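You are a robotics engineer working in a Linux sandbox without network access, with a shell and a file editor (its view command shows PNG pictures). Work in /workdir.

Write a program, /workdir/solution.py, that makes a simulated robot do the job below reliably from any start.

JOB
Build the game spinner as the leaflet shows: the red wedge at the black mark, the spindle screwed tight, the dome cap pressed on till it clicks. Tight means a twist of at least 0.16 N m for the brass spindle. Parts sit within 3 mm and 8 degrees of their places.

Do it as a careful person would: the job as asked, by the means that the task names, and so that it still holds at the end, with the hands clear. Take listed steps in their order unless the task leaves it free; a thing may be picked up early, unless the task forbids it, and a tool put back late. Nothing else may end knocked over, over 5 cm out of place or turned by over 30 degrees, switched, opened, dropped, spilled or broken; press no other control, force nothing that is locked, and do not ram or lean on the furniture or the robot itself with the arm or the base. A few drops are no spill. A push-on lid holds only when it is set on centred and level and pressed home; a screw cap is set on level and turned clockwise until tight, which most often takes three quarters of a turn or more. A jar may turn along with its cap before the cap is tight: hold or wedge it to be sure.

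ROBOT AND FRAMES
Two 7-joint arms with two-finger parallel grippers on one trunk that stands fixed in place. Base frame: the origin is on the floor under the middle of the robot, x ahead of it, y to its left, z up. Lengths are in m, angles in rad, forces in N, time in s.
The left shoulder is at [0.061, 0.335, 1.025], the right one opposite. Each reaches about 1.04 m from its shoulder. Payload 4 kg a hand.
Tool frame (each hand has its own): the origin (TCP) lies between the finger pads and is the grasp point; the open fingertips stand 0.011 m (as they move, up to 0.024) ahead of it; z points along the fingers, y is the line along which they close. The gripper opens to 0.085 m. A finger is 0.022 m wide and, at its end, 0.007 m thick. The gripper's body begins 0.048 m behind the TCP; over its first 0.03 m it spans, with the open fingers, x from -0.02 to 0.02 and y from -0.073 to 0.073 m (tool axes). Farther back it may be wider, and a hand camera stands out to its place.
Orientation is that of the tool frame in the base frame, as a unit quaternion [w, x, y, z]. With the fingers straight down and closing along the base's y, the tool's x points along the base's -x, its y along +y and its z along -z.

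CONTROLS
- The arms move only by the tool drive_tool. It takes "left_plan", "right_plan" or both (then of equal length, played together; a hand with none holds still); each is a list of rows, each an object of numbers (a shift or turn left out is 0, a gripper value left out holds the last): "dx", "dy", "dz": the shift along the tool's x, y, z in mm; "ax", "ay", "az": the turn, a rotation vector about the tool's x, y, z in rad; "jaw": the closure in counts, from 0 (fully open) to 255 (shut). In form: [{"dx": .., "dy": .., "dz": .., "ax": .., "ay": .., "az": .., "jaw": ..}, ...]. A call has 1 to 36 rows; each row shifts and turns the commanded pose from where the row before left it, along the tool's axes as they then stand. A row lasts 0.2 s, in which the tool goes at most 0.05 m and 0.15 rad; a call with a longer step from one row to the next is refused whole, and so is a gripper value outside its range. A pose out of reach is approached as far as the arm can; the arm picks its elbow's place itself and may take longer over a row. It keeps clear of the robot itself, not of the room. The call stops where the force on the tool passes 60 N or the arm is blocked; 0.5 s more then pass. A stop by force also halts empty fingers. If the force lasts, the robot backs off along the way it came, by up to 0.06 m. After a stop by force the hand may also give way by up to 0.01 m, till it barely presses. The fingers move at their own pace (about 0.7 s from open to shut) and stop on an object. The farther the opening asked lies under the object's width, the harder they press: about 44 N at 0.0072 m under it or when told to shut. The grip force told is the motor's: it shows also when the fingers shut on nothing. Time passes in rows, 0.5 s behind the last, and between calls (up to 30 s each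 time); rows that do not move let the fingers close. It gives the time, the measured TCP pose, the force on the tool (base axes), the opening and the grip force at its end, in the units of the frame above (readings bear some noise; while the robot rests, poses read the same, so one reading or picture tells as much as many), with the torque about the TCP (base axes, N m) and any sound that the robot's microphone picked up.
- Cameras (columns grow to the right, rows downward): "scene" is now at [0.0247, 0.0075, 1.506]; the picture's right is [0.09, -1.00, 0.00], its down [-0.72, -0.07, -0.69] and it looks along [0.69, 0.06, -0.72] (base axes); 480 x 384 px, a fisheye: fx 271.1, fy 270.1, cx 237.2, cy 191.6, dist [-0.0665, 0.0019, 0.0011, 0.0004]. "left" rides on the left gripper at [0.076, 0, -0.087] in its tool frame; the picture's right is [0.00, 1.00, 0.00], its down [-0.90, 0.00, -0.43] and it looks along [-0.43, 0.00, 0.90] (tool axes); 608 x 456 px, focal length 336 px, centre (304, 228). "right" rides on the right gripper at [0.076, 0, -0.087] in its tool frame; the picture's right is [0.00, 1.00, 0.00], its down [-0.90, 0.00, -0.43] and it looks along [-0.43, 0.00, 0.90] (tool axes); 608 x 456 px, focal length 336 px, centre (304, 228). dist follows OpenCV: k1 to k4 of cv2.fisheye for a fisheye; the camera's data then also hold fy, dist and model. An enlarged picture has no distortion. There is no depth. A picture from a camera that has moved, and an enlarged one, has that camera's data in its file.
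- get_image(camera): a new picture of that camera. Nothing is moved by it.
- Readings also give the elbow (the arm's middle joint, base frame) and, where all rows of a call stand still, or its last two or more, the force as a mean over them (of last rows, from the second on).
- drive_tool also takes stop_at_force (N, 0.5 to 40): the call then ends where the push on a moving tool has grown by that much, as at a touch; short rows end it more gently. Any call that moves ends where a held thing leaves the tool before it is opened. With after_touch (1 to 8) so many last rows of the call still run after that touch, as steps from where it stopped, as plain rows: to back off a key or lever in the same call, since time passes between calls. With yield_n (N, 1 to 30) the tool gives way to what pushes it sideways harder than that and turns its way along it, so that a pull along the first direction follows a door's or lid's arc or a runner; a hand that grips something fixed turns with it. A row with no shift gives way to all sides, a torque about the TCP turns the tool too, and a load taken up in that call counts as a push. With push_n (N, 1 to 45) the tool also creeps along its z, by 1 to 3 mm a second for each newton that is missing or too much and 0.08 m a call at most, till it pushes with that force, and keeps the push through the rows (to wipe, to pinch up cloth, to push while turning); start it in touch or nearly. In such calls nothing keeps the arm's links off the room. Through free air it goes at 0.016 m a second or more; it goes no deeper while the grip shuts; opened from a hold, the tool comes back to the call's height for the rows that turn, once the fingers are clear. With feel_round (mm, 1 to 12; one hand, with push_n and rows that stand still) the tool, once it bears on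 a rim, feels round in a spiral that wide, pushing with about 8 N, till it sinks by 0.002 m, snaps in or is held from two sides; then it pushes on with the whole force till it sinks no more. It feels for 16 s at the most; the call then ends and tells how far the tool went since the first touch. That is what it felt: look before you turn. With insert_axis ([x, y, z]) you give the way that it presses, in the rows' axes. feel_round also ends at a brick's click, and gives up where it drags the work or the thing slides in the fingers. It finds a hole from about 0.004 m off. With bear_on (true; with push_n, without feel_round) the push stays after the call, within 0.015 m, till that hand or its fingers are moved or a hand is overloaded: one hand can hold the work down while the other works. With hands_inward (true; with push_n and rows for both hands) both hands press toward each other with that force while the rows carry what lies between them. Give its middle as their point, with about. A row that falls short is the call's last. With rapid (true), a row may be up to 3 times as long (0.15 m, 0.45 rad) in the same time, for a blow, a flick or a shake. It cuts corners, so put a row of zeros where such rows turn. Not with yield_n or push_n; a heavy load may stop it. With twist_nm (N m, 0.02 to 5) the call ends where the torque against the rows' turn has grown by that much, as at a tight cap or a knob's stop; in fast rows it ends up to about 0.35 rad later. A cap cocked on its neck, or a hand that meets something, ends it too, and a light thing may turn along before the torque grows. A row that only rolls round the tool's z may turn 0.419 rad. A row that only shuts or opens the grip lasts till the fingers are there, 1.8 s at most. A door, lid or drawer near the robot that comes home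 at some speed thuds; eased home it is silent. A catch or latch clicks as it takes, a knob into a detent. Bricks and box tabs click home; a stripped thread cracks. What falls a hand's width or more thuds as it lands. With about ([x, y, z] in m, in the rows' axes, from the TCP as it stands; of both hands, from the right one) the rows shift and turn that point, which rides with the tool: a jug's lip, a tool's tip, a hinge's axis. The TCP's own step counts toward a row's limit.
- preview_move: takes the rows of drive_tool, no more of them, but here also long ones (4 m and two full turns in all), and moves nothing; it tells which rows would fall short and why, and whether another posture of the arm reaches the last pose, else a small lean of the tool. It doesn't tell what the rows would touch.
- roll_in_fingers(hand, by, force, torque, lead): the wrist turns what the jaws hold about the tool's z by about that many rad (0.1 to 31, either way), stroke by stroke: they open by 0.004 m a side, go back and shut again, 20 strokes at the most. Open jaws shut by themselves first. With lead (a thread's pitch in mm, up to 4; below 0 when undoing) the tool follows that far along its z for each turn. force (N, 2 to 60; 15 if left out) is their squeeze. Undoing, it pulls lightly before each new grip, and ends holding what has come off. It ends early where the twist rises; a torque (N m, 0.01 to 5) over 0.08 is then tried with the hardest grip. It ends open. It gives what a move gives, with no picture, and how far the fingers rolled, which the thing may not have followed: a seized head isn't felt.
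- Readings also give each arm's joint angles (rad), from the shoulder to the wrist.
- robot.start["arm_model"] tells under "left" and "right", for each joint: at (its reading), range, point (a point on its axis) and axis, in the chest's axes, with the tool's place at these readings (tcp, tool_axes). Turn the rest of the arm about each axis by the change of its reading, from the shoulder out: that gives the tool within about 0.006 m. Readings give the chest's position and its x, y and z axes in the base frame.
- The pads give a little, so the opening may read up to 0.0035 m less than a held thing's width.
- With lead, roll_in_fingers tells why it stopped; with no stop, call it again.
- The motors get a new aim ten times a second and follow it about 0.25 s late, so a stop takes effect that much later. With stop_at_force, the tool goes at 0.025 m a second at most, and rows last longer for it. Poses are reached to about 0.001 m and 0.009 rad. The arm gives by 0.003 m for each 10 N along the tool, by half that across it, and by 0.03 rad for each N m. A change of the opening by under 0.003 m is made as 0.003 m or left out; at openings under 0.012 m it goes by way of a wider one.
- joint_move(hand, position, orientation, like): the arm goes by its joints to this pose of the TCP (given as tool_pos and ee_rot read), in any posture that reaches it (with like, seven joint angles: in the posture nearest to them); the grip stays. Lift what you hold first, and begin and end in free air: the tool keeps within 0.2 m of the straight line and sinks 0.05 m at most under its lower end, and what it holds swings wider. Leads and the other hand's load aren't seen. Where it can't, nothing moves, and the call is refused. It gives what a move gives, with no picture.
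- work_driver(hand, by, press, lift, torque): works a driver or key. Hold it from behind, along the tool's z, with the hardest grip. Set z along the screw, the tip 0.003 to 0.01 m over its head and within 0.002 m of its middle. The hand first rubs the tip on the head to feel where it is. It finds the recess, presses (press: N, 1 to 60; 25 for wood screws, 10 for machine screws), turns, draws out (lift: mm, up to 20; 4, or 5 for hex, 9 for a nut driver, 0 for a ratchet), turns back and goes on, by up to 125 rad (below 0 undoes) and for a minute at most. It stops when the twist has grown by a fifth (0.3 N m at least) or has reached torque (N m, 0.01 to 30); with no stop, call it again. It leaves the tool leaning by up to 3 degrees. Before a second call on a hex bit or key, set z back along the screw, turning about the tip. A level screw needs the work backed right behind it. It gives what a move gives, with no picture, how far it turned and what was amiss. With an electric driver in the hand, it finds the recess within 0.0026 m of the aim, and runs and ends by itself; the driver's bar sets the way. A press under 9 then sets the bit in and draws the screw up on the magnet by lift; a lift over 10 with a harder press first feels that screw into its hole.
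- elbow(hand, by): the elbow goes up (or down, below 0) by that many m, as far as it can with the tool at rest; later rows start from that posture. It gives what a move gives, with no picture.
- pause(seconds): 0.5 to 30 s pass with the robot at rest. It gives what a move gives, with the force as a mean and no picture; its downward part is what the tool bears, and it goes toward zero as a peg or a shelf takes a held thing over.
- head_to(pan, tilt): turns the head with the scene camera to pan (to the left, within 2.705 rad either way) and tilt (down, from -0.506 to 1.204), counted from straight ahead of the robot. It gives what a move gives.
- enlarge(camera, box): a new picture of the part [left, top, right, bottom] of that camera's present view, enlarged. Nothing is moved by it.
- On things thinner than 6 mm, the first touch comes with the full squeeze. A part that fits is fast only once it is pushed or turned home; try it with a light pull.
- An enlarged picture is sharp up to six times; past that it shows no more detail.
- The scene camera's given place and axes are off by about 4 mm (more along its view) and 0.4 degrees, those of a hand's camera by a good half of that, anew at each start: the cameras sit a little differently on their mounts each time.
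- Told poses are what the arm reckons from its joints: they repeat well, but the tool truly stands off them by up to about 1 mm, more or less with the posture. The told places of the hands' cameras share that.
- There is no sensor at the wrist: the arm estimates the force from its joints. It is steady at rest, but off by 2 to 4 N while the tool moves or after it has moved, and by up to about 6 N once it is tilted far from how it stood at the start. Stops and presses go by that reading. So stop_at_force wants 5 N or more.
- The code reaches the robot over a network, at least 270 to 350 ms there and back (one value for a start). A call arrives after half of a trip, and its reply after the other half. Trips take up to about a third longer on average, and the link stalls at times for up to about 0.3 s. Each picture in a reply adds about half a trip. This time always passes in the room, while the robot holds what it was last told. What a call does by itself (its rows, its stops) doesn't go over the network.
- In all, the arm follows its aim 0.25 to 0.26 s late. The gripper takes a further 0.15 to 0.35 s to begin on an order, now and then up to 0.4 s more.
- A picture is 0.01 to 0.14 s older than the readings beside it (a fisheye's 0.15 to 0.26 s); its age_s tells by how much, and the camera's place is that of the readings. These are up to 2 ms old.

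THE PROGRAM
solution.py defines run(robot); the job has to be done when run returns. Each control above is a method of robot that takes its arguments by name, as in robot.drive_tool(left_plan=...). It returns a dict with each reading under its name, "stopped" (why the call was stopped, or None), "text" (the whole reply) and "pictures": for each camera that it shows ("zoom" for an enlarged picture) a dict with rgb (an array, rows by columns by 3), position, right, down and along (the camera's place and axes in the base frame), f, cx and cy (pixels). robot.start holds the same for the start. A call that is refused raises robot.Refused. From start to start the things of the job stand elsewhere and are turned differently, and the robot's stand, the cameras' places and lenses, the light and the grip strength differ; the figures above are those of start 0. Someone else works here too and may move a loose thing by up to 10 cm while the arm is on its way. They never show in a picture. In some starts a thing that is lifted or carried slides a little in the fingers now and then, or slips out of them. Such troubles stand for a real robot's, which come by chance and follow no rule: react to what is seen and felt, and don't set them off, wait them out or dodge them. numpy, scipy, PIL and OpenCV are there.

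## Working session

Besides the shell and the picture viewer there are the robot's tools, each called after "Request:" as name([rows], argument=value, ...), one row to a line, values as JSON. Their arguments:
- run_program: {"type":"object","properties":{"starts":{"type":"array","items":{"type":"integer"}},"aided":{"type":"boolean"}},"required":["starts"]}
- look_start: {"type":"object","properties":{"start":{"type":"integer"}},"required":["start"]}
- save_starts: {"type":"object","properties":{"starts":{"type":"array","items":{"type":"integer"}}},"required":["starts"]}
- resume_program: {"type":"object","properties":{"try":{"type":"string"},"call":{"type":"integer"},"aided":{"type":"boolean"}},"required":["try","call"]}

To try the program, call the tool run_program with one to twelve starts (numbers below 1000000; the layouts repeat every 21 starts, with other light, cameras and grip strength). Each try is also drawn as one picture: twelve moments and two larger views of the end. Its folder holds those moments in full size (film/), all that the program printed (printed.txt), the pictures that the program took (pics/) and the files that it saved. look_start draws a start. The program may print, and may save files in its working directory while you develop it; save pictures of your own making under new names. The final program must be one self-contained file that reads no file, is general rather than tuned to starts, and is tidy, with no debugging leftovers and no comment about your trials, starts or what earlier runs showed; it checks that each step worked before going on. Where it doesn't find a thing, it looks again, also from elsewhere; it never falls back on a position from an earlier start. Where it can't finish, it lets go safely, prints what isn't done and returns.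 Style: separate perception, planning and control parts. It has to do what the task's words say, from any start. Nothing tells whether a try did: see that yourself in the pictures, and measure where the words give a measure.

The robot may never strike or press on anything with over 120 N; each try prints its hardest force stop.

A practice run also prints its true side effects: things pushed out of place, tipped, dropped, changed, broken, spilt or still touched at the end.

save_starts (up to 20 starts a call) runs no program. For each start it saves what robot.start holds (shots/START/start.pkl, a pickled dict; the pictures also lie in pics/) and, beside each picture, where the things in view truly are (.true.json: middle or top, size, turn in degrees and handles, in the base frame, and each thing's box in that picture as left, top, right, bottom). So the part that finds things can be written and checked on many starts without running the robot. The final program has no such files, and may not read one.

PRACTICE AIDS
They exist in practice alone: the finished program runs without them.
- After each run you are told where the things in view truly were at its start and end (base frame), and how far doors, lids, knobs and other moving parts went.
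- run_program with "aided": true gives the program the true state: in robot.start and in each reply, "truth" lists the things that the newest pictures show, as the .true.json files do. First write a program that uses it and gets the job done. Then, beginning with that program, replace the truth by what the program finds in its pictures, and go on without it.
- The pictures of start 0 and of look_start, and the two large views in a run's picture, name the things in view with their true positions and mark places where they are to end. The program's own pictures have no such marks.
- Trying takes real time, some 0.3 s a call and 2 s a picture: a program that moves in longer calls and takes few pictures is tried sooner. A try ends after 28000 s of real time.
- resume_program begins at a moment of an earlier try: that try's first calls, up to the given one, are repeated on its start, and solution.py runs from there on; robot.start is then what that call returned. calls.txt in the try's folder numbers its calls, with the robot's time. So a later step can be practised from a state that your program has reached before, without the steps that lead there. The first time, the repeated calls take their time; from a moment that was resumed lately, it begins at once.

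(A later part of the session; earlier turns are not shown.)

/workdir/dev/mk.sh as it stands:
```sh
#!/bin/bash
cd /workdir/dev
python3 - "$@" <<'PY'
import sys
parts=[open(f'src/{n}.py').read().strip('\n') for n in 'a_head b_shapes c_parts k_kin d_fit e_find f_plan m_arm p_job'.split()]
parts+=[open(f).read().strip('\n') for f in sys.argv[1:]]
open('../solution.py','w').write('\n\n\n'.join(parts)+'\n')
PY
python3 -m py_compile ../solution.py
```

```bash
cd /workdir; cat dev/src/a_head.py dev/src/c_parts.py dev/src/d_fit.py
```

```text
"""Builds the game spinner of the leaflet, with the left arm and its hand camera.

Perception fits models of the base and the parts to the edges in the camera's pictures.
Planning chooses viewpoints, grips, places and ways that keep clear of all that was seen.
Control goes through the leaflet's steps; it checks each one and repeats it after a setback.
"""
from contextlib import suppress
from dataclasses import dataclass
from functools import lru_cache

import cv2
import numpy as np
from scipy.spatial.transform import Rotation

MM = 1e-3
X, Y, Z = np.eye(3)


# --------------------------------------------------------------------------------------
# Geometry
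# --------------------------------------------------------------------------------------

def unit(v):
    v = np.asarray(v, float)
    return v / np.maximum(np.linalg.norm(v, axis=-1, keepdims=True), 1e-12)


def flat(v):
    return np.array([v[0], v[1], 0.0])


def heading(angle):
    return np.array([np.cos(angle), np.sin(angle), 0.0])


def azimuth(v):
    return float(np.arctan2(v[1], v[0]))


def wrap(angle):
    return (angle + np.pi) % (2 * np.pi) - np.pi


def between(a, b):
    return float(np.arccos(np.clip(unit(a) @ unit(b), -1, 1)))


def turn(vector):
    return cv2.Rodrigues(np.asarray(vector, float))[0]


def turn_vector(matrix):
    return Rotation.from_matrix(matrix).as_rotvec()


def swing(a, b):
    """The shortest turn that takes direction a to direction b."""
    axis = np.cross(a, b)
    if np.linalg.norm(axis) < 1e-9:
        axis = np.cross(a, X if abs(unit(a)[0]) < 0.9 else Y)
    return turn(unit(axis) * between(a, b))


class Pose:
    """A rigid placement: p is the origin, the columns of R are the axes."""

    def __init__(self, p=(0, 0, 0), R=np.eye(3)):
        self.p, self.R = np.array(p, float), np.array(R, float)

    def __matmul__(self, other):
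        return Pose(self.p + self.R @ other.p, self.R @ other.R)

    def __call__(self, points):
        return np.asarray(points, float) @ self.R.T + self.p

    def inverse(self):
        return Pose(-self.R.T @ self.p, self.R.T)

    def shifted(self, by):
        return Pose(self.p + by, self.R)

    def turned(self, matrix, about):
        return Pose(about + matrix @ (self.p - about), matrix @ self.R)

    x = property(lambda self: self.R[:, 0])
    y = property(lambda self: self.R[:, 1])
    z = property(lambda self: self.R[:, 2])
    yaw = property(lambda self: azimuth(self.x))
    tilt = property(lambda self: between(self.z, Z))


# --------------------------------------------------------------------------------------
# The kit and its leaflet. The base's frame lies in the wheel's middle, on the pockets'
# floor, with x pointing away from the black mark.
# --------------------------------------------------------------------------------------

POCKET_FLOOR, BOARD_TOP, TABLE_TOP = -1 * MM, -23 * MM, -34 * MM
HUB_TOP, STUD_TOP, PIN_TOP = 7 * MM, 21 * MM, 75 * MM
ARROW_SHAFT = 11.8 * MM
THREAD_LEAD, TIGHTENING_TORQUE = 1.3, 0.27
MARK = np.array([[-125.0, 13.2, 0.5], [-125.0, -13.2, 0.5], [-106.1, 0.0, 0.5]])

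BASE = Shape([lathe([(20, 0), (20, 5.5), (18.5, 7)], count=48, spacing=3),
              block((-130, 110), (-110, 110), (-23, 0)),
              lathe([(103, 0), (103, 4)], count=24), lathe([(4, 7), (4, 21)], count=12)],
             [marking(circle(95.8, 5.2, count=180), spacing=4),
              marking(circle(103.1, 5.2, count=180), spacing=4), marking(MARK)], outlined=1)
BOARD = Shape([block((-165, 135), (-315, 315), (-34, -23), spacing=4)])
TABLE = Shape([block((-900, 900), (-900, 900), (-200, -34), spacing=900)])
LEAFLET_ROOM = Shape([Solid([level(rectangle((153, 500), (-260, 260)), -34),
                             level(rectangle((300, 500), (-260, 260)), 280)], spacing=20)])


def wedge_shape():
    arc = np.linspace(-1, 1, 9) * np.arcsin(34.75 / 95.2)
    outline = np.concatenate([[(20.6, 6.6), (20.6, -6.6)], 95.2 * np.column_stack([np.cos(arc), np.sin(arc)])])
    return Shape([prism(outline, 0.5, 7.4), lathe([(6.4, 7.4), (6.4, 24)], (64, 0), 24, creased=False),
                  lathe([(7.2, 24), (5, 27)], (64, 0), 24)])


def ring_shape(radius, height):
    return Shape([lathe([(radius, 0), (radius, height)])],
                 [marking(circle(4.5, height)), marking(circle(4.5, 0), -Z)])


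def arrow_shape():
    return Shape([block((-62.7, 56.3), (-5.9, 5.9), (0.2, 4.7), creased=False), lathe([(13, 0), (13, 13)]),
                  prism([(56.3, -14.7), (81.9, 0), (56.3, 14.7)], 0.2, 4.7, creased=False),
                  prism([(-81.9, 14.7), (-81.9, -14.7), (-62.7, -6.1), (-62.7, 6.1)], 0.2, 4.7, creased=False)],
                 [marking(circle(4.5, 13))])


@dataclass(frozen=True, eq=False)
class Part:
    name: str
    kind: str               # wedge, spindle, ring, arrow or cap
    shape: Shape
    hue: tuple              # lowest and highest, in degrees; None for a colourless part
    shade: tuple            # range of saturation, or of brightness for a colourless part
    grip: tuple             # the cylinder that the jaws take: x, radius, bottom, top (mm)
    seat: Pose              # its place in the base's frame
    entry: float = PIN_TOP  # the height at which it begins to engage
    travel: float = 0.0     # how far it stands above its seat until it is screwed or pressed home

    @property
    def is_round(self):
        return self.kind not in ("wedge", "arrow")

    @property
    def safe_tilts(self):
        """Tilts from which it drops back upright when it is let go on the table."""
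        return {"ring": (0, 0.4, 0.75), "cap": (0, 0.3)}.get(self.kind, (0,))

    @property
    def grip_point(self):
        x, _, bottom, top = self.grip
        return np.array([x, 0, (bottom + top) / 2]) * MM

    @property
    def gape(self):
        """The opening with which the jaws come and go."""
        return self.width + 12 * MM

    @property
    def width(self):
        return 2 * self.grip[1] * MM


def seat(height, degrees=0):
    return Pose(height * MM * Z, turn(np.radians(degrees) * Z))


WEDGE = wedge_shape()
WEDGES = [Part(f"{colour} wedge", "wedge", WEDGE, hue, (saturation, 1), (64, 7, 10, 26), seat(-1, degrees), HUB_TOP)
          for colour, hue, saturation, degrees in (
              ("purple", (245, 295), 0.25, 45), ("yellow", (40, 65), 0.52, 90),
              ("teal", (163, 195), 0.3, 135), ("red", (-18, 10), 0.4, 180),
              ("orange", (11, 32), 0.52, -135), ("blue", (197, 240), 0.28, -90),
              ("pink", (300, 340), 0.25, -45), ("green", (105, 160), 0.28, 0))]
SPINDLE = Part("spindle", "spindle",
               Shape([lathe([(13.3, 0), (13.3, 22.5), (11.8, 24)]), lathe([(4, 24), (4, 66.8), (2.8, 68)], count=24)],
                     [marking(circle(4.2, 0), -Z)]),
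               (25, 58), (0.5, 1), (0, 13.3, 2, 22.5), seat(7), STUD_TOP, 8 * MM)
BUSH = Part("bush", "ring", ring_shape(12, 10), None, (0.45, 3), (0, 12, 0, 10), seat(31))
ARROW = Part("arrow", "arrow", arrow_shape(), None, (0, 0.42), (0, 13, 0, 13), seat(41, -90))
COLLAR = Part("collar", "ring", ring_shape(10.5, 9), None, (0.12, 0.88), (0, 10.5, 0, 9), seat(54))
CAP = Part("dome cap", "cap", Shape([lathe([(11, 0), (11, 15), (7, 20)])], [marking(circle(4.2, 0), -Z)]),
           (-18, 10), (0.4, 1), (0, 11, 0, 15), seat(66), travel=1.5 * MM)
LEAFLET_ORDER = [SPINDLE, *WEDGES, BUSH, ARROW, COLLAR, CAP]


# --------------------------------------------------------------------------------------
# Perception: pictures, and the fitting of shapes to their edges
# --------------------------------------------------------------------------------------

class View:
    """One picture of the hand camera, with the tool's pose and opening at that moment."""

    def __init__(self, picture, opening, mount=CAMERA_MOUNT, balance=np.ones(3)):
        rgb = np.asarray(picture["rgb"], np.float32) * np.float32(balance)
        self.tone = cv2.GaussianBlur(rgb, (0, 0), 0.7) / max(np.percentile(rgb[::4, ::4].max(2), 80), 20)
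        axes = Rotation.from_matrix(np.column_stack([picture[key] for key in ("right", "down", "along")]))
        self.tool = Pose(picture["position"], axes.as_matrix()) @ CAMERA_MOUNT.inverse()
        self.camera = self.tool @ mount
        self.focal, self.centre = picture["f"], np.array([picture["cx"], picture["cy"]]) - 0.5
        self.size = np.array(rgb.shape[1::-1])
        self.fingers = hand_shape(round(opening / MM)).solids[:5]
        self.clear = np.ones(rgb.shape[:2], np.float32)
        for solid in self.fingers:
            hull = cv2.convexHull(np.int32(self.project(self.tool(solid.corners)).clip(-1e4, 1e4)))
            cv2.fillConvexPoly(self.clear, hull, 0)

    def project(self, points, camera=None):
        local = (camera or self.camera).inverse()(points)
        return self.centre + self.focal * local[..., :2] / np.maximum(local[..., 2:], 1e-3)

    def cast(self, points, z):
        """Where the rays through these points meet the horizontal plane at height z."""
        rays = unit(points - self.camera.p)
        return self.camera.p + rays * (z - self.camera.p[2]) / np.minimum(rays[..., 2:], -0.05)

    def on_level(self, pixels, z):
        return self.cast(self.camera(np.insert((pixels - self.centre) / self.focal, 2, 1, axis=-1)), z)

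    def pixel_size(self, point):
        return max((np.asarray(point) - self.camera.p) @ self.camera.z, 0.05) / self.focal

    def shows(self, points, others=()):
        """Which points lie in the picture and are hidden neither by the hand nor by `others`."""
        pixels = self.project(points)
        shown = np.all((pixels >= 4) & (pixels <= self.size - 5), axis=-1)
        for solids, place in [(self.fingers, self.tool)] + [(shape.solids, place) for shape, place in others]:
            local, eye = place.inverse()(points), place.inverse()(self.camera.p)
            for solid in solids:
                shown[shown] = ~solid.hides(local[shown], eye, 0.6 * MM)
        return shown

    def sample(self, pixels):
        pixels = np.asarray(pixels, np.float32)
        values = cv2.remap(self.tone, pixels.reshape(len(pixels), -1, 2), None, cv2.INTER_LINEAR,
                           borderMode=cv2.BORDER_REPLICATE)
        return values.reshape(pixels.shape[:-1] + (3,))


def coloured_like(part, tones):
    """Which of these white-balanced tones can belong to the part."""
    hue, saturation, value = np.moveaxis(cv2.cvtColor(tones.reshape(len(tones), -1, 3), cv2.COLOR_RGB2HSV), 2, 0)
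    low, high = part.shade
    if part.hue is None:
        like = (low <= value) & (value <= high) & (saturation * value < 0.07 + 0.15 * value)
    else:
        like = ((hue - part.hue[0]) % 360 < part.hue[1] - part.hue[0]) & (saturation > low) & (value > 0.12)
    return like.reshape(tones.shape[:-1])


class Outline:
    """The edges of a shape that a view should show: place on the shape, pixel, normal, length."""

    def __init__(self, view, shape, pose, others=()):
        index = shape.seen_edges(pose.inverse()(view.camera.p))
        shown = view.shows(pose(shape.points[index]), others) | (shape is OPEN_FINGERTIPS)
        self.share = shown.mean() if len(index) else 0.0
        self.view, self.points = view, shape.points[index[shown]]
        self.pixels = view.project(pose(self.points))
        along = view.project(pose(self.points + 0.1 * shape.extents[index[shown]])) - self.pixels
        self.normals = unit(along)[:, ::-1] * [1, -1]
        self.pixel_size = view.pixel_size(pose(shape.middle))
        self.lengths = 10 * np.linalg.norm(along, axis=1) * self.pixel_size / MM

    def __len__(self):
        return len(self.points)

    def match(self, reach):
        """Looks along each normal, `reach` far, for the likeliest edge in the picture."""
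        self.reach = reach = max(reach / self.pixel_size, 2.0)
        step = max(0.5, reach / 24)
        offsets = np.arange(-reach - 2 * step, reach + 2.01 * step, step)
        line = self.pixels[:, None] + offsets[None, :, None] * self.normals[:, None]
        sideways = 1.5 * (self.normals[:, ::-1] * [1, -1])[:, None]
        left, middle, right = (self.view.sample(line + k * sideways) for k in (-1, 0, 1))
        profile = (left + middle + right) / 3
        slope = np.linalg.norm(profile[:, 2:] - profile[:, :-2], axis=2) / (2 * step)
        askew = np.linalg.norm(right - left, axis=2)[:, 2:-2] / 3
        before, here, after, offsets = slope[:, :-2], slope[:, 1:-1], slope[:, 2:], offsets[2:-2]
        strength = ((here >= before) & (here > after)) * np.maximum(here - askew, 0)
        merit = np.sqrt(np.minimum(strength, 0.15)) * np.exp(-0.5 * (offsets / (0.7 * reach)) ** 2)
        best = np.arange(len(self)), merit.argmax(1)
        curve = np.maximum(2 * here[best] - before[best] - after[best], 1e-6)
        self.offsets = offsets[best[1]] + step * np.clip(0.5 * (after[best] - before[best]) / curve, -0.5, 0.5)
        self.found = self.pixels + self.offsets[:, None] * self.normals
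        self.weights = self.lengths * np.clip((strength[best] - 0.006) / 0.03, 0, 1)
        return self

    def misses(self, pose, camera=None):
        """Distances to the matched edges, in units of the expected scatter."""
        gaps = ((self.view.project(pose(self.points), camera) - self.found) * self.normals).sum(1)
        return gaps / (self.reach / 3)


def solve(residuals, values, weights, rounds=4):
    """Robust Gauss-Newton. The values count in units of their prior spread around zero."""
    identity = np.eye(len(values))
    for _ in range(rounds):
        now = residuals(values)
        slopes = np.column_stack([(residuals(values + step) - now) / 1e-4 for step in 1e-4 * identity])
        trust = 0.1 * weights / (1 + now ** 2) ** 2
        values = values - np.linalg.solve(slopes.T @ (trust[:, None] * slopes) + identity,
                                          slopes.T @ (trust * now) + values)
    return values


def refine(views, shape, start, spread, others=(), reaches=(3, 1.5, 0.8, 0.4), axes=np.eye(3)):
    """Fits a pose near `start`. `spread` is what shift (mm) and turn (rad) along `axes` to expect."""
    spread = np.array(spread) * [MM, MM, MM, 1, 1, 1]
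    pivot = start(shape.middle)

    def placed(values):
        shift, twist = (values * spread).reshape(2, 3) @ axes.T
        return start.turned(turn(twist), pivot).shifted(shift)

    values = np.zeros(6)
    for reach in reaches:
        outlines = [Outline(view, shape, placed(values), others) for view in views]
        outlines = [outline.match(reach * MM) for outline in outlines if len(outline) > 5]
        if outlines:
            values = solve(lambda v: np.concatenate([outline.misses(placed(v)) for outline in outlines]),
                           values, np.concatenate([outline.weights for outline in outlines]))
    return placed(values)


def edge_support(view, shape, pose, others=(), least_share=0.3):
    """The share of the shape's visible edges that the picture bears out, in the direction where it is least."""
    outline = Outline(view, shape, pose, others)
    if len(outline) < 8 or outline.share < least_share:
        return 0.0
    outline.match(0.6 * MM)
    close = np.abs(outline.offsets) < max(0.35 * MM / outline.pixel_size, 0.9)
    across = (outline.normals @ circle(1, count=16)[:8, :2].T) ** 2
    return float(((outline.weights * close) @ across / (outline.lengths @ across + 0.5)).min())


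def support(view, part, pose, others=()):
    """How well edges and colour together bear out that the part is at this pose (0 to 1)."""
    body = pose(part.shape.body)
    body = body[view.shows(body + 4 * MM * unit(view.camera.p - body), others)]
    if len(body) < 3:
        return 0.0
    colour = coloured_like(part, view.sample(view.project(body))).mean()
    return edge_support(view, part.shape, pose, others) * min(1.0, colour / 0.6)
```

```bash
cd /workdir; cat dev/src/f_plan.py dev/src/m_arm.py; cat dev/rl.py
```

```text
# --------------------------------------------------------------------------------------
# Planning: where to look from, how to take a part, where to put it, and the way there
# --------------------------------------------------------------------------------------

YAWS = np.radians(np.arange(0, 360, 15))
FINGER_ROOM = 1.3 * MM

# Where to search from: the point looked at in the board's frame, the distance, and the heading.
STATIONS = [(0, 0.21, 0.36, 0.4), (0, -0.21, 0.36, 0.4), (-0.29, -0.12, 0.4, 0.4), (-0.29, 0.17, 0.4, 0.4),
            (0.14, 0, 0.28, 0.4), (-0.16, 0, 0.28, 1.6), (-0.42, -0.1, 0.34, 2.1), (-0.42, 0.2, 0.34, 3.1),
            (0.14, 0.2, 0.28, -1.6), (0.14, -0.2, 0.28, -1.6), (0, 0, 0.3, 3.1), (-0.22, -0.2, 0.3, -1.6),
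            (-0.22, 0.2, 0.3, -1.6), (0.14, 0, 0.24, 1.6), (0.14, 0, 0.24, -1.6)]


def obstacles(scene, but=None):
    """All that the hand has to keep off. A part behind the board shows that the leaflet stands behind it."""
    backs = [(scene.board.inverse() @ pose)(shape.corners)[:, 0].max() for shape, pose in scene.things()]
    leaflet = scene.board @ Pose(np.clip(max(backs, default=0) + 2 * MM - LEAFLET_ROOM.low[0], 0, 0.03) * X)
    return [(TABLE, scene.board), (BOARD, scene.board), (BASE, scene.base), (LEAFLET_ROOM, leaflet)] + scene.things(but)


def hand(opening):
    return hand_shape(round(opening / MM))


def viewpoint(scene, point, distance, yaw, slant=0.3, suits=lambda eye: True):
    """A tool pose that has `point` in the clear upper part of the picture, as near as may be to
    looking towards the heading `yaw`, `slant` off straight down, from a place that `suits`."""
    things = obstacles(scene)
    tall = [(shape, pose) for shape, pose in things[2:] if shape.clearance(pose.inverse()([point]), 0.01) >= 0.01]
    options = [(0.2 * abs(turn_by) + abs(lean) + 4 * back, yaw + turn_by, slant + lean, distance + back)
               for turn_by in wrap(YAWS) for lean in np.arange(-0.45, 0.5, 0.15) for back in (0, 0.04, 0.08)]
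    for _, yaw, slant, distance in sorted(options):
        axes = tool_axes(yaw, slant - CAMERA_PITCH + 0.17)
        eye = point - distance * (np.sin(slant) * heading(yaw) - np.cos(slant) * Z)
        tool = Pose(eye - axes @ CAMERA_MOUNT.p, axes)
        hidden = (shape.hides(pose.inverse()([point]), pose.inverse()(eye), 6 * MM)[0] for shape, pose in tall)
        if (suits(eye) and ease_of_reach(tool) > 0.5 and not any(hidden)
                and all(keeps_off(hand(opening), tool, things, 0.02) for opening in (0.02, FULL_OPENING))):
            return tool
    return None


def crossings(start, goal, laden):
    """Ways across at one height, as corners, the most welcome first: straight, bulging away from the
    shoulder, or with a step aside. With a load, a low way counts for more than a short one."""
    lowest, aside, options = min(start.p[2], goal.p[2]), unit(np.cross(Z, goal.p - start.p)), []
    for rise in np.arange(0, 0.2, 0.006 if laden else 0.012):
        first, last = (pose.shifted(max(0, lowest + rise - pose.p[2]) * Z) for pose in (start, goal))
        options.append((rise, [first, last]))
        for by in (0.06, 0.12, 0.18):
            bulge = [pose.shifted(by * unit(flat(pose.p - SHOULDER))) for pose in (first, last)]
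            options.append((rise + (0.3 if laden else 4) * by, [first, *bulge, last]))
        for by in (0.07, -0.07, 0.12, -0.12) if laden else ():
            options.append((rise + 0.15 * abs(by), [first, last.shifted(by * aside), last]))
    return [corners for _, corners in sorted(options, key=lambda option: option[0])]


def route(scene, start, goal, roll, opening, part=None, held=None):
    """The corners of a way that goes straight up, across clear of everything, and straight down."""
    things = obstacles(scene, part)
    bodies = ([(part.shape, held)] if part else []) + [(hand(opening), Pose())]
    best_ease, best = -np.inf, [pose.shifted((CLEAR_HEIGHT - pose.p[2]) * Z) for pose in (start, goal)]
    for corners in crossings(start, goal, part is not None):
        poses = corners[:1] + trace(corners[0], corners[1:], 0.012, roll)
        eases = [ease_of_passing(tool) for tool in poses]
        if min(eases) > best_ease and all(
                keeps_off(shape, tool @ place, things, 0.012) for shape, place in bodies for tool in poses[::-1]):
            best_ease, best = min(eases), corners
            if best_ease > min(0.1, eases[0] - 0.1, eases[-1] - 0.1):
                break
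    return best


@lru_cache(maxsize=None)
def holds(part):
    """Ways for the pads to lie on the part: (cost, lean, the part's pose in the tool's frame)."""
    _, _, bottom, top = part.grip
    tip, result = fingertip_reach(part.width), []
    line = part.grip_point + np.linspace(-0.5, 0.5, 15)[:, None] * (top - bottom) * MM * Z
    for lean in np.radians(np.unique(np.outer([1, -1], [0, 7, 14, 21, 30, 38, 45, 52, 60, 68, 90, 135]))):
        axes = turn(lean * Y) @ FINGERS_DOWN
        for aside in np.array([0, 3, -3, 5.5, -5.5, 8, -8]) * MM:
            for depth in np.array([10, 8, 6.5, 5, 4, 3, 2, 1, 0]) * MM:
                held = Pose([aside, 0, tip - depth] - axes @ part.grip_point, axes)
                x, _, z = held(line).T
                cover = np.clip(np.minimum(11 * MM - np.abs(x), tip - z) / (2.5 * MM), 0, 1).mean()
                too_deep = abs(lean) < 0.6 and held.inverse()(tip * Z)[2] < FINGER_ROOM
                if cover > 0.35 and not too_deep:
                    result.append((1 - cover + 30 * abs(aside), lean, held))
    return result


def awkwardness(tool):
    """What it costs to work with the tool at this pose; infinite where the arm cannot."""
    ease, slope = ease_of_reach(tool), between(tool.z, -Z)
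    if slope > 1.1 or ease < 0.03 or ease_of_reach(tool.shifted(0.05 * Z)) < 0:
        return np.inf
    return slope ** 2 + 0.3 * (1 - ease) ** 2


def backed_off(tool, by):
    """The tool raised by that much along the steepest line that keeps the pads in their planes."""
    line = Z - tool.y[2] * tool.y
    return tool.shifted(by * line / max(line[2], 0.3))


def has_room(part, pose, held, things):
    """Whether the hand, shut on the part and open on its way there and back, stays off these things."""
    tool = pose @ held.inverse()
    return all(keeps_off(hand(opening), backed_off(tool, by), things, FINGER_ROOM)
               for opening, by in ((part.width, 0), (part.gape, 0), (part.gape, 0.012), (part.gape, 0.026)))


def spun(part, pose):
    """The poses that differ from this one only by a turn about the part's grip."""
    return [pose.turned(turn(yaw * pose.z), pose(part.grip_point)) for yaw in YAWS]


def nearest_turn(part, pose, like):
    """The pose, for a round part turned about its axis to be most like the other."""
    return Pose(pose.p, swing(like.z, pose.z) @ like.R) if part.is_round else pose


def centred(part, held):
    """Where the closing pads push the part: its grip midway between them and parallel to them."""
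    held = held.turned(swing(held.z, held.z * [1, 0, 1]), held(part.grip_point))
    return held.shifted(-held(part.grip_point)[1] * Y)


def free_spots(scene, part, near):
    """Bare, level places on the board or the table, the handiest first."""
    room = part.shape.radius + 0.025

    def bare(spot):
        around = [spot + room * heading(yaw) for yaw in YAWS[::2]]
        gaps = (np.linalg.norm(flat(spot - pose(shape.middle))) - shape.radius for shape, pose in scene.things(part))
        return (np.ptp([scene.ground(point) for point in around]) < MM and not scene.over(BASE, scene.base, spot)
                and all(gap > room for gap in gaps))

    spots = scene.board([(x, y, 0) for x in np.arange(-0.335, 0.04, 0.035) for y in np.arange(-0.245, 0.25, 0.035)])
    return sorted(filter(bare, spots), key=lambda spot: (
        np.linalg.norm(spot - near) + 4 * abs(np.linalg.norm(flat(spot - SHOULDER)) - 0.48)))[:12:3]


def seat_places(scene, part):
    return spun(part, scene.target(part)) if part.is_round else [scene.target(part)]


def table_places(scene, part, held, spots, tilts):
    """Poses on the spots with the part tilted by one of `tilts`, and the hand as upright as that allows."""
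    places = []
    for yaw in YAWS[::2]:
        axes = tool_axes(yaw) @ held.R
        righting = turn_vector(swing(axes[:, 2], Z))
        for tilt in tilts:
            righted = turn(righting - tilt * unit(righting)) @ axes
            places += [scene.resting(part, righted, spot) for spot in spots]
    return places


def best_place(part, held, places, things):
    """The least awkward of the places at which the hand has room to let the part go: (cost, pose)."""
    costs = [awkwardness(place @ held.inverse()) for place in places]
    for index in np.argsort(costs, kind="stable")[:24]:
        if costs[index] < np.inf and has_room(part, places[index], held, things):
            return costs[index], places[index]
    return np.inf, None


def place_to_rest(scene, part, held, near):
    """Where to put down a part that is in the hand: upright if that can be done, else lying."""
    spots, things = free_spots(scene, part, near), obstacles(scene, part)[2:]
    places = (best_place(part, held, table_places(scene, part, held, spots, tilts), things)[1]
              for tilts in (part.safe_tilts, [np.pi / 2]))
    return next(filter(None, places), None)


def grips(part, pose, most_lean):
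    """Ways to take the part at this pose, the cheapest first: (cost, the part's pose, its pose in the tool's frame)."""
    sides = [pose] + ([pose.turned(turn(np.pi * pose.x), pose(part.shape.middle))] if part.kind == "ring" else [])
    options = []
    for side in sides:
        for turned in spun(part, side):
            reach = {}
            for cost, lean, held in holds(part):
                if lean not in reach:
                    reach[lean] = awkwardness(turned @ held.inverse()) if abs(lean) < most_lean else np.inf
                if reach[lean] < np.inf:
                    grip = (turned, held) if part.is_round else (side, held @ turned.inverse() @ side)
                    options.append((cost + reach[lean], *grip))
    return sorted(options, key=lambda option: option[0])


@dataclass
class Transfer:
    source: Pose        # the part where it lies
    held: Pose          # the part in the tool's frame
    goal: Pose          # the part where it is let go
    seating: bool       # whether that is its seat, or only a stop on the table


def plan_transfer(scene, part, pose):
    """Takes the part to its seat if one grip will do; else stands it up, or lays it down where it can be stood up."""
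    things, spots = obstacles(scene, part), free_spots(scene, part, pose.p)
    stages = [(True, 0.95, lambda held: seat_places(scene, part)),
              (False, 1.6, lambda held: table_places(scene, part, held, spots, part.safe_tilts))]
    if part.is_round:
        stages.append((False, 2.5, lambda held: table_places(scene, part, held, spots, [np.pi / 2])))
    for seating, most_lean, places in stages:
        least, best, tried = np.inf, None, set()
        for cost, source, held in grips(part, pose, most_lean):
            if cost > least - 0.05 or len(tried) > (40 if best else 150):
                break
            if (held not in tried and keeps_off(part.shape, held, [(hand(part.gape), Pose())], FINGER_ROOM)
                    and has_room(part, source, held, things)):
                tried.add(held)
                end_cost, goal = best_place(part, held, places(held), things)
                if cost + end_cost < least:
                    least, best = cost + end_cost, Transfer(source, held, goal, seating)
        if best:
            return best
    return None


def plan_arrow_swing(scene, pose):
    """Tool poses that keep the arrow's shaft between the fingertips while it swings to its seat."""
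    seat_pose = scene.seat(ARROW)
    angle = wrap(pose.yaw - seat_pose.yaw)
    stages = [seat_pose @ Pose(R=turn(stage * Z)) for stage in np.linspace(angle, 0, 2 + int(abs(angle) / 0.07))]
    forks = [Pose([along, 0, fingertip_reach(ARROW.width) - 4 * MM], tool_axes(yaw))
             for along in (0.04, -0.04) for yaw in (0, np.pi)]
    return min(([stage @ fork for stage in stages] for fork in forks), key=lambda way: sum(map(awkwardness, way)))


# --------------------------------------------------------------------------------------
# Control: the arm and its camera
# --------------------------------------------------------------------------------------

class Setback(Exception):
    """A step went wrong in a way that a fresh look and another try may mend."""


def ask(robot, control, **arguments):
    try:
        return getattr(robot, control)(**arguments)
    except robot.Refused as refusal:
        raise Setback(f"{control} was refused: {refusal}") from refusal


class Arm:
    """Turns poses in the base frame into rows, and keeps track of the commanded pose that they add to."""

    def __init__(self, robot, side):
        self.robot, self.side, self.sounds = robot, side, ""
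        self.read(robot.start)
        self.aim, self.gape = self.pose, FULL_OPENING

    def read(self, reply):
        w, x, y, z = reply[f"{self.side}_ee_rot"]
        self.pose = Pose(reply[f"{self.side}_tool_pos"], Rotation.from_quat([x, y, z, w]).as_matrix())
        self.opening = reply[f"{self.side}_opening"]
        self.bend, self.roll = reply[f"{self.side}_joint angles"][5:]
        self.sounds += str(reply.get("heard") or "")
        return reply["stopped"]

    def drive(self, poses, **options):
        """Runs through the poses. Gives the reason for a stop, or None."""
        jaw = int(np.clip(round((FULL_OPENING - self.gape) / (0.335 * MM)), 0, 255))
        for first in range(0, len(poses), 36):
            if first and np.linalg.norm(poses[first - 1].p - self.aim.p) > 8 * MM:
                return "the arm fell short"
            aim, rows = self.aim, []
            for pose in poses[first:first + 36]:
                step = aim.inverse() @ pose
                shift, twist = np.round(step.p / MM, 1), np.round(turn_vector(step.R), 3)
                rows.append(dict(zip(("dx", "dy", "dz", "ax", "ay", "az"), map(float, [*shift, *twist])), jaw=jaw))
                aim = aim @ Pose(shift * MM, turn(twist))
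            stopped = self.read(ask(self.robot, "drive_tool", **{f"{self.side}_plan": rows}, **options))
            self.follow_reading(aim)
            if stopped:
                return stopped
        return None

    def follow_reading(self, aim):
        """Draws the reckoned aim towards the reading: gently while it is within the arm's precision."""
        miss, twist = self.pose.p - aim.p, turn_vector(self.pose.R @ aim.R.T)
        self.aim = Pose(aim.p + miss - 0.85 * np.clip(miss, -0.7 * MM, 0.7 * MM),
                        turn(twist - 0.85 * np.clip(twist, -0.007, 0.007)) @ aim.R)

    def move(self, *corners, step=0.04):
        return self.drive(trace(self.aim, corners, step, self.roll))

    def unfold(self):
        """Rises clear of the table and goes back to the posture in which the arm began."""
        self.rise(max(0.02, CLEAR_HEIGHT - self.pose.p[2]))
        position, orientation, joints = (
            list(self.robot.start[f"{self.side}_{name}"]) for name in ("tool_pos", "ee_rot", "joint angles"))
        self.read(ask(self.robot, "joint_move", hand=self.side, position=position, orientation=orientation,
                      like=joints))
        self.aim = self.pose

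    def lower(self, goal, force=6):
        """Creeps to the goal. Gives True if it met something on the way."""
        return bool(self.drive(sweep(self.aim, goal, 2 * MM), stop_at_force=force))

    def rise(self, by):
        return self.move(self.aim.shifted(by * Z), step=0.01)

    def open_to(self, gape):
        self.gape = gape
        return self.drive([self.aim])

    def line_up(self, goal, point, finely):
        """Brings `point` (tool frame) over its place at the goal. `finely` takes up by leaning
        what is too little for the arm to follow."""
        self.move(goal, step=0.01)
        for _ in range(2):
            miss = flat(goal(point) - self.pose(point))
            lever = self.pose(point) - self.pose.p
            can_lean = finely and lever[2] < -0.01 and between(self.pose.z, goal.z) < 0.02
            if np.linalg.norm(miss) > 0.85 * MM:
                self.move(self.aim.shifted(miss))
            elif np.linalg.norm(miss) > 0.3 * MM and can_lean:
                self.move(Pose(self.aim.p, turn(np.cross(Z, miss) / lever[2]) @ self.aim.R))

    def feel_in(self):
        """Bears down lightly and feels round until what is held sinks into its place."""
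        self.drive([self.aim] * 3, push_n=7, feel_round=2.5, insert_axis=[float(value) for value in -Z @ self.aim.R])
        self.aim = self.pose

    def push(self, force):
        self.drive([self.aim] * 8, push_n=force)

    def screw(self, torque):
        """Turns what is between the jaws down its thread. Gives True once the twist has reached `torque`."""
        stopped = self.read(ask(self.robot, "roll_in_fingers", hand=self.side, by=12, lead=THREAD_LEAD, torque=torque))
        self.aim, self.gape = self.pose, self.opening
        return "rose to the torque" in (stopped or "")


class Camera:
    def __init__(self, robot, arm):
        self.robot, self.arm = robot, arm
        self.mount, self.balance = CAMERA_MOUNT, np.ones(3)
        self.first = self.view(robot.start["pictures"][arm.side])

    def view(self, picture):
        return View(picture, self.arm.opening, self.mount, self.balance)

    def wide(self):
        return self.view(ask(self.robot, "get_image", camera=self.arm.side)["pictures"][self.arm.side])

    def close_up(self, point, radius):
        """An enlarged picture that takes in `radius` around the point."""
        camera, size = self.arm.pose @ self.mount, self.first.size
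        depth = max((point - camera.p) @ camera.z, 0.05)
        half = size / 2 * np.clip(2 * self.first.focal * radius / depth / size[1], 1 / 6, 1)
        middle = np.clip(self.first.project(point, camera), half, size - half)
        box = [int(round(value)) for value in (*(middle - half), *(middle + half))]
        return self.view(ask(self.robot, "enlarge", camera=self.arm.side, box=box)["pictures"]["zoom"])
"""dev: replay a logged run: views by call number, traced calls with their arguments"""
from core2 import *
import pickle,glob,cv2
PARTS={p.name:p for p in LEAFLET_ORDER}
class Run:
    def __init__(s,d):
        if not d.startswith('/'): d=sorted(glob.glob('/workdir/runs/'+d+'*'))[0]
        s.d=d; s.log=pickle.load(open(d+'/log.pkl','rb'))
        files=sorted((f for f in glob.glob(d+'/pics/*.png') if not f.split('/')[-1].startswith('000')),key=lambda f:int(f.split('/')[-1].split('_')[0]))
        s.pics={}; s.replies={}; s.calls=[]; k=0; s.opening={}; op=0.085
        s.mount=CAMERA_MOUNT; s.balance=np.ones(3)
        for e in s.log:
            n,name=e[0],e[1]
            if name=='call':
                s.calls.append((n,e[2],e[3][0],e[3][1]))
                for a in e[3][0][1]:
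                    if isinstance(a,tuple) and a[0]=='View': s.mount=Pose(*a[3][1:]); s.balance=a[4]
                continue
            if name=='note': continue
            r=e[3]; s.replies[n]=(name,e[2],r); op=r.get('left_opening',op)
            if name=='start': s.pics[0]=(r['pictures']['left'],d+'/pics/000_left.png',op); continue
            for c,p in r['pictures'].items():
                s.pics[n]=(p,files[k],op); k+=1
    def pic(s,n):
        p,f,op=s.pics[n]; p=dict(p); p['rgb']=cv2.imread(f)[:,:,::-1].copy(); return p
    def view(s,n,mount=None,balance=None):
        v=View(s.pic(n),s.pics[n][2],mount or s.mount,s.balance if balance is None else balance); v.n=n; return v
    def un(s,x):
        if not isinstance(x,tuple): return x
        t=x[0]
        if t=='Pose': return Pose(x[1],x[2])
        if t=='Part': return PARTS[x[1]]
        if t=='View': return s.view(x[1],s.un(x[3]),x[4])
        if t=='Scene':
            sc=Scene(s.un(x[1])); sc.board=s.un(x[2]); sc.loose={PARTS[k]:s.un(v) for k,v in x[3].items()}; sc.fitted=[PARTS[k] for k in x[4]]; return sc
        if t=='Transfer': return Transfer(s.un(x[1]),s.un(x[2]),s.un(x[3]),x[4])
        if t=='List': return [s.un(y) for y in x[1]]
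        return x
    def call(s,n,name,k=0):
        c=[c for c in s.calls if c[0]==n and c[1]==name][k]
        return s.un(c[2]),s.un(c[3])
def P(x): return 'P(%s z%s y%.1f)'%((x.p*1e3).round(1),x.z.round(2),np.degrees(x.yaw)) if x is not None else 'None'
```

```bash
cd /workdir; ls runs/028_start119 ; ls runs/028_start119/pics | wc -l; sed -n 1,260p runs/028_start119/calls.txt | cut -c1-110 | awk 'NR>120'
```

```text
calls.txt
film
film.png
pics
printed.txt
solution.py
548
121 298.9 s drive_tool
122 300.4 s drive_tool
123 302.3 s drive_tool
124 304.2 s drive_tool
125 304.6 s enlarge
126 308.6 s drive_tool
127 308.9 s enlarge
128 314.8 s drive_tool
129 315.2 s enlarge
130 316.7 s drive_tool
131 321.5 s drive_tool
132 323.2 s drive_tool
133 324.7 s drive_tool
134 328.6 s drive_tool
135 335.6 s drive_tool
136 336.0 s enlarge
137 336.5 s get_image
138 338.0 s drive_tool
139 339.3 s drive_tool
140 341.6 s drive_tool
141 346.9 s drive_tool
142 348.3 s drive_tool
143 351.1 s drive_tool
144 351.5 s get_image
145 352.1 s enlarge
146 355.2 s drive_tool
147 355.6 s get_image
148 357.1 s drive_tool
149 358.6 s drive_tool
150 362.6 s drive_tool
151 423.8 s roll_in_fingers
152 473.2 s roll_in_fingers
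153 532.6 s roll_in_fingers
154 557.9 s roll_in_fingers
155 570.3 s roll_in_fingers
156 572.6 s drive_tool
157 573.0 s get_image
158 573.5 s enlarge
159 575.9 s drive_tool
160 576.4 s get_image
161 579.8 s drive_tool
162 580.2 s enlarge
163 582.8 s drive_tool
164 583.2 s enlarge
165 586.6 s drive_tool
166 587.0 s enlarge
167 588.4 s drive_tool
168 592.7 s drive_tool
169 594.3 s drive_tool
170 595.8 s drive_tool
171 597.9 s drive_tool
172 601.0 s drive_tool
173 601.3 s enlarge
174 602.0 s get_image
175 603.4 s drive_tool
176 606.1 s drive_tool
177 608.2 s drive_tool
178 610.1 s drive_tool
179 610.5 s get_image
180 611.1 s enlarge
181 613.1 s drive_tool
182 615.8 s drive_tool
183 617.1 s drive_tool
184 618.2 s drive_tool
185 619.5 s drive_tool
186 621.0 s drive_tool
187 635.8 s joint_move
188 643.0 s drive_tool
189 644.3 s drive_tool
190 645.4 s drive_tool
191 646.7 s drive_tool
192 647.8 s drive_tool
193 649.1 s drive_tool
194 650.3 s drive_tool
195 664.3 s joint_move
196 670.5 s drive_tool
197 671.9 s drive_tool
198 677.6 s drive_tool
199 678.0 s get_image
200 681.4 s enlarge
201 683.3 s enlarge
202 685.1 s enlarge
203 686.9 s enlarge
204 688.7 s enlarge
205 689.9 s enlarge
206 691.7 s enlarge
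207 694.0 s drive_tool
208 696.0 s drive_tool
209 697.1 s drive_tool
210 699.1 s drive_tool
211 700.8 s drive_tool
212 704.7 s joint_move
213 708.5 s drive_tool
214 709.7 s drive_tool
215 710.9 s drive_tool
216 712.2 s drive_tool
217 713.3 s drive_tool
218 714.6 s drive_tool
219 715.9 s drive_tool
220 719.8 s joint_move
221 723.7 s drive_tool
222 724.9 s drive_tool
223 726.1 s drive_tool
224 727.4 s drive_tool
225 728.5 s drive_tool
226 729.8 s drive_tool
227 730.8 s drive_tool
228 734.7 s joint_move
229 738.6 s drive_tool
230 739.8 s drive_tool
231 740.9 s drive_tool
232 742.2 s drive_tool
233 743.3 s drive_tool
234 744.6 s drive_tool
235 745.6 s drive_tool
236 749.5 s joint_move
237 753.5 s drive_tool
238 754.8 s drive_tool
239 755.8 s drive_tool
240 757.1 s drive_tool
241 758.2 s drive_tool
242 759.4 s drive_tool
243 760.7 s drive_tool
244 764.6 s joint_move
245 768.6 s drive_tool
246 769.9 s drive_tool
247 771.4 s drive_tool
248 772.7 s drive_tool
249 774.3 s drive_tool
250 775.5 s drive_tool
251 776.6 s drive_tool
252 781.0 s joint_move
253 787.3 s drive_tool
254 788.5 s drive_tool
255 792.6 s drive_tool
256 793.0 s get_image
257 795.7 s enlarge
258 798.1 s drive_tool
259 799.5 s drive_tool
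260 800.5 s drive_tool
```

```bash
cd /workdir/dev; cat src/k_kin.py; cat devlog.py; ./mk.sh devlog.py; md5sum ../solution.py
```

```text
# --------------------------------------------------------------------------------------
# The robot's build
# --------------------------------------------------------------------------------------

SHOULDER = np.array([0.061, 0.335, 1.025])
UPPER_ARM, FOREARM, HAND = 0.4208, 0.3143, 0.3095
FINGERS_DOWN = np.diag([-1.0, 1.0, -1.0])
FULL_OPENING = 0.0853
CLEAR_HEIGHT = 1.05
CAMERA_PITCH = np.arctan2(0.4303, 0.9027)
CAMERA_MOUNT = Pose([0.0758, 0, -0.0865], turn(-CAMERA_PITCH * Y) @ turn(np.pi / 2 * Z))


def tool_axes(yaw, lean=0.0):
    """Fingers down, then leaning by `lean` towards the heading `yaw`; the camera trails."""
    return turn(yaw * Z) @ turn(-lean * Y) @ FINGERS_DOWN


def fingertip_reach(opening):
    """How far the fingertips stand ahead of the TCP."""
    return np.sqrt(0.0571 ** 2 - (opening / 2 - 0.0053) ** 2) - 0.0328


OPEN_FINGERTIPS = Shape([block((-20, 20), (-73, 73), (-78, -48))], [
    marking(np.array(line) * [1, side, 1], X, 1.0, closed=False) for side in (1, -1) for line in (
        [(8.66, 44.2, 10.6), (8.66, 49.5, 10.6)], [(6, 42.84, 10.6), (-6, 42.84, 10.6)],
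        [(-11, 42.84, 4), (-11, 42.84, -22)])], outlined=0)


@lru_cache(maxsize=None)
def hand_shape(opening_mm):
    """The gripper in the tool's frame: two pads, their links, the body and the camera."""
    half, tip = opening_mm / 2, fingertip_reach(opening_mm * MM) / MM
    pads = [block((-11, 11), (side * half, side * (half + 6.8)), (tip - 37.5, tip), spacing=3) for side in (1, -1)]
    links = [Solid([level(rectangle((-x, x), (side * inner, side * outer)), z) for x, inner, outer, z in (
        (19.5, min(half, 22), max(half + 40, 62), -52), (14, half + 2, half + 26, tip - 37.5),
        (8, half + 6, half + 11, tip - 14))], spacing=5) for side in (1, -1)]
    body = [block((-20, 20), (-73, 73), (-78, -48), spacing=8),
            lathe([(48, -330), (48, -135), (39, -78)], count=12, spacing=15)]
    camera = [block((30, 96), (-24, 24), (-125, -93), spacing=8), block((30, 82), (-46, 46), (-175, -135), spacing=10)]
    return Shape(pads + links + body + camera)


def arm_posture(tool):
    """Shoulder-to-wrist distance and the three wrist angles of the left arm, elbow up."""
    to_wrist = tool.p - HAND * tool.z - SHOULDER
    stretch = np.linalg.norm(to_wrist)
    across = unit(np.cross(Z, to_wrist))
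    cosine = (FOREARM ** 2 + stretch ** 2 - UPPER_ARM ** 2) / (2 * FOREARM * stretch)
    forearm = turn(across * np.arccos(np.clip(cosine, -1, 1))) @ unit(to_wrist)
    hinge = unit(np.cross(forearm, tool.z))
    twist = np.arctan2(np.cross(across, hinge) @ forearm, across @ hinge)
    roll = np.arctan2(np.cross(hinge, -tool.y) @ tool.z, hinge @ -tool.y)
    return stretch, twist, between(forearm, tool.z), roll


def ease_of_passing(tool):
    """Above zero where the arm is neither folded nor stretched too far, and its wrist is not near flipping over."""
    stretch, twist, bend, _ = arm_posture(tool)
    return min((stretch - 0.262) / 0.04, (0.722 - stretch) / 0.02, (1.9 - abs(twist)) / 0.6,
               (bend - 0.2) / 0.2, (1.98 - bend) / 0.15)


def ease_of_reach(tool):
    """Above zero where the arm holds this pose; 1 where it is well away from every limit."""
    return min(ease_of_passing(tool), (2.98 - abs(arm_posture(tool)[3])) / 0.6, 1.0)


def sweep(start, end, step, start_roll=None):
    """Poses along the straight way, turning the way round that the wrist's roll allows."""
    tilts = [turn_vector(swing(-Z, pose.z)) for pose in (start, end)]
    yaws = [azimuth(-turn(-tilt) @ pose.x) for tilt, pose in zip(tilts, (start, end))]
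    spin = wrap(yaws[1] - yaws[0])

    def at(share):
        tilt = turn(tilts[0] + share * (tilts[1] - tilts[0]))
        return Pose(start.p + share * (end.p - start.p), tilt @ tool_axes(yaws[0] + share * spin))

    if start_roll is not None:
        roll = np.unwrap([start_roll] + [arm_posture(at(share))[3] for share in np.linspace(0, 1, 13)])[-1]
        if abs(roll) > np.pi + 0.05:
            spin += 2 * np.pi * np.sign(roll)
    angle = abs(spin) + np.linalg.norm(tilts[1] - tilts[0])
    count = int(np.ceil(max(np.linalg.norm(end.p - start.p) / step, angle / 0.14, 1)))
    return [at(share) for share in np.arange(1, count + 1) / count]


def trace(start, corners, step, roll):
    """Poses straight from corner to corner, with each corner given twice so that it is not cut."""
    poses = [start]
    for corner in corners:
        poses += sweep(poses[-1], corner, step, roll) + [corner]
        roll = arm_posture(corner)[3]
    return poses[1:]


# ---- development harness ----
import pickle as _pk, traceback as _tb, time as _time
np.set_printoptions(precision=2, suppress=True, linewidth=200)
_ev = open('events.txt', 'w')
def _f(x):
    if isinstance(x, Pose): return 'P(%s z%s y%.1f)' % ((x.p * 1e3).round(1), x.z.round(3), np.degrees(x.yaw))
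    if isinstance(x, Part): return x.name
    if isinstance(x, Transfer): return 'T(src %s held %s goal %s %s)' % (_f(x.source), _f(x.held), _f(x.goal), x.seating)
    if isinstance(x, (tuple, list)): return '(' + ', '.join(map(_f, x)) + ')'
    if isinstance(x, np.ndarray): return str((x * 1e3).round(0))
    if isinstance(x, (float, np.floating)): return '%.3f' % x
    if isinstance(x, (View, Scene, Job, Arm)): return '.'
    return str(x)
def _say(s): _ev.write('%4d %s\n' % (REC.n, s)); _ev.flush()
def _pack(x):
    if isinstance(x, Pose): return ('Pose', x.p, x.R)
    if isinstance(x, Part): return ('Part', x.name)
    if isinstance(x, View): return ('View', x.n, x.opening, _pack(x.tool.inverse() @ x.camera), x.balance)
    if isinstance(x, Scene): return ('Scene', _pack(x.base), _pack(x.board), {p.name: _pack(q) for p, q in x.loose.items()}, [p.name for p in x.fitted])
    if isinstance(x, Transfer): return ('Transfer', _pack(x.source), _pack(x.held), _pack(x.goal), x.seating)
    if isinstance(x, (tuple, list)): return ('List', [_pack(y) for y in x])
    if isinstance(x, Shape): return None
    return x
_depth = [0]
def _trace(name, show_args=True):
    fn = globals()[name]
    def wrapped(*a, **k):
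        args = _pack(a); t = _time.process_time(); _depth[0] += 1
        try: r = fn(*a, **k)
        finally: _depth[0] -= 1
        if _depth[0] == 0:
            REC.log.append((REC.n, 'call', name, (args, _pack(r))))
            _say('    %s %s -> %s (%.1fs)' % (name, [x.name for x in a if isinstance(x, Part)], _f(r), _time.process_time() - t))
        return r
    globals()[name] = wrapped
def _method(cls, name):
    fn = getattr(cls, name)
    def wrapped(self, *a, **k):
        try: r = fn(self, *a, **k)
        except Setback as e:
            if not getattr(e, 'told', 0):
                e.told = 1; _say('!! %s: %s' % (name, e)); print('%d %s %s: %s' % (REC.n, CUR[0], name, e))
            raise
        arm = self if cls is Arm else self.arm
        _say('  %s %s -> %s tool %s open %.1f' % (name, [x.name for x in a if isinstance(x, Part)], _f(r), _f(arm.pose), arm.opening * 1e3))
        return r
    setattr(cls, name, wrapped)
for _n in ('calibrate', 'sightings', 'recognise', 'recognise_fallen', 'fit_loose', 'fit_pair', 'fit_again', 'fit_held', 'fit_base', 'fit_seated', 'plan_transfer', 'find_wheel', 'find_mark', 'find_arrow'): _trace(_n)
for _n in ('go', 'look_at', 'survey', 'measure', 'locate', 'pick', 'insert', 'set_down', 'is_seated', 'tighten_spindle', 'press_cap', 'set_up', 'check_load', 'find_base', 'find_base_again', 'inspect', 'point_arrow', 'bring_to_seat', 'hover_over_pin'):
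    _method(Job, _n) if _n not in ('go', 'check_load', 'look_at') or 0 else None
for _n in ('lower', 'line_up', 'screw', 'push', 'unfold', 'feel_in'): _method(Arm, _n)
CUR = ['-']
_fit = Job.fit
def _fit2(self, part): CUR[0] = part.name; _say('==== ' + part.name); return _fit(self, part)
Job.fit = _fit2
_vinit = View.__init__
def _vinit2(self, picture, opening, mount=CAMERA_MOUNT, balance=np.ones(3)):
    _vinit(self, picture, opening, mount, balance); self.n, self.opening, self.balance = REC.n, opening, balance
View.__init__ = _vinit2
class _Rec:
    def __init__(s, robot):
        s._r = robot; s.start = robot.start; s.Refused = robot.Refused; s.n = 0
        s.log = [(0, 'start', {}, s._strip(robot.start))]
    def _strip(s, r):
        r = {a: b for a, b in r.items() if a != 'text' and not a.startswith(('right', 'chest'))}
        r['pictures'] = {k: {a: b for a, b in v.items() if a != 'rgb'} for k, v in r.get('pictures', {}).items()}
        return r
    def __getattr__(s, name):
        def call(**k):
            s.n += 1
            r = getattr(s._r, name)(**k)
            s.log.append((s.n, name, k, s._strip(r)))
            if r.get('heard'): _say('heard ' + str(r['heard']))
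            if r.get('stopped') and 'as much as was asked' not in r['stopped']: _say('stopped: ' + r['stopped'][:150])
            return r
        return call
    def note(s, tag, data=None): s.log.append((s.n, 'note', tag, data))
_run = run
def run(robot):
    rec = _Rec(robot); globals()['REC'] = rec
    try: _run(rec)
    except Exception: print(_tb.format_exc())
    finally: _pk.dump(rec.log, open('log.pkl', 'wb')); print('cpu %.0f s' % _time.process_time())
f4049f52cfbc939a8ea19691aa8c9db3  ../solution.py
```

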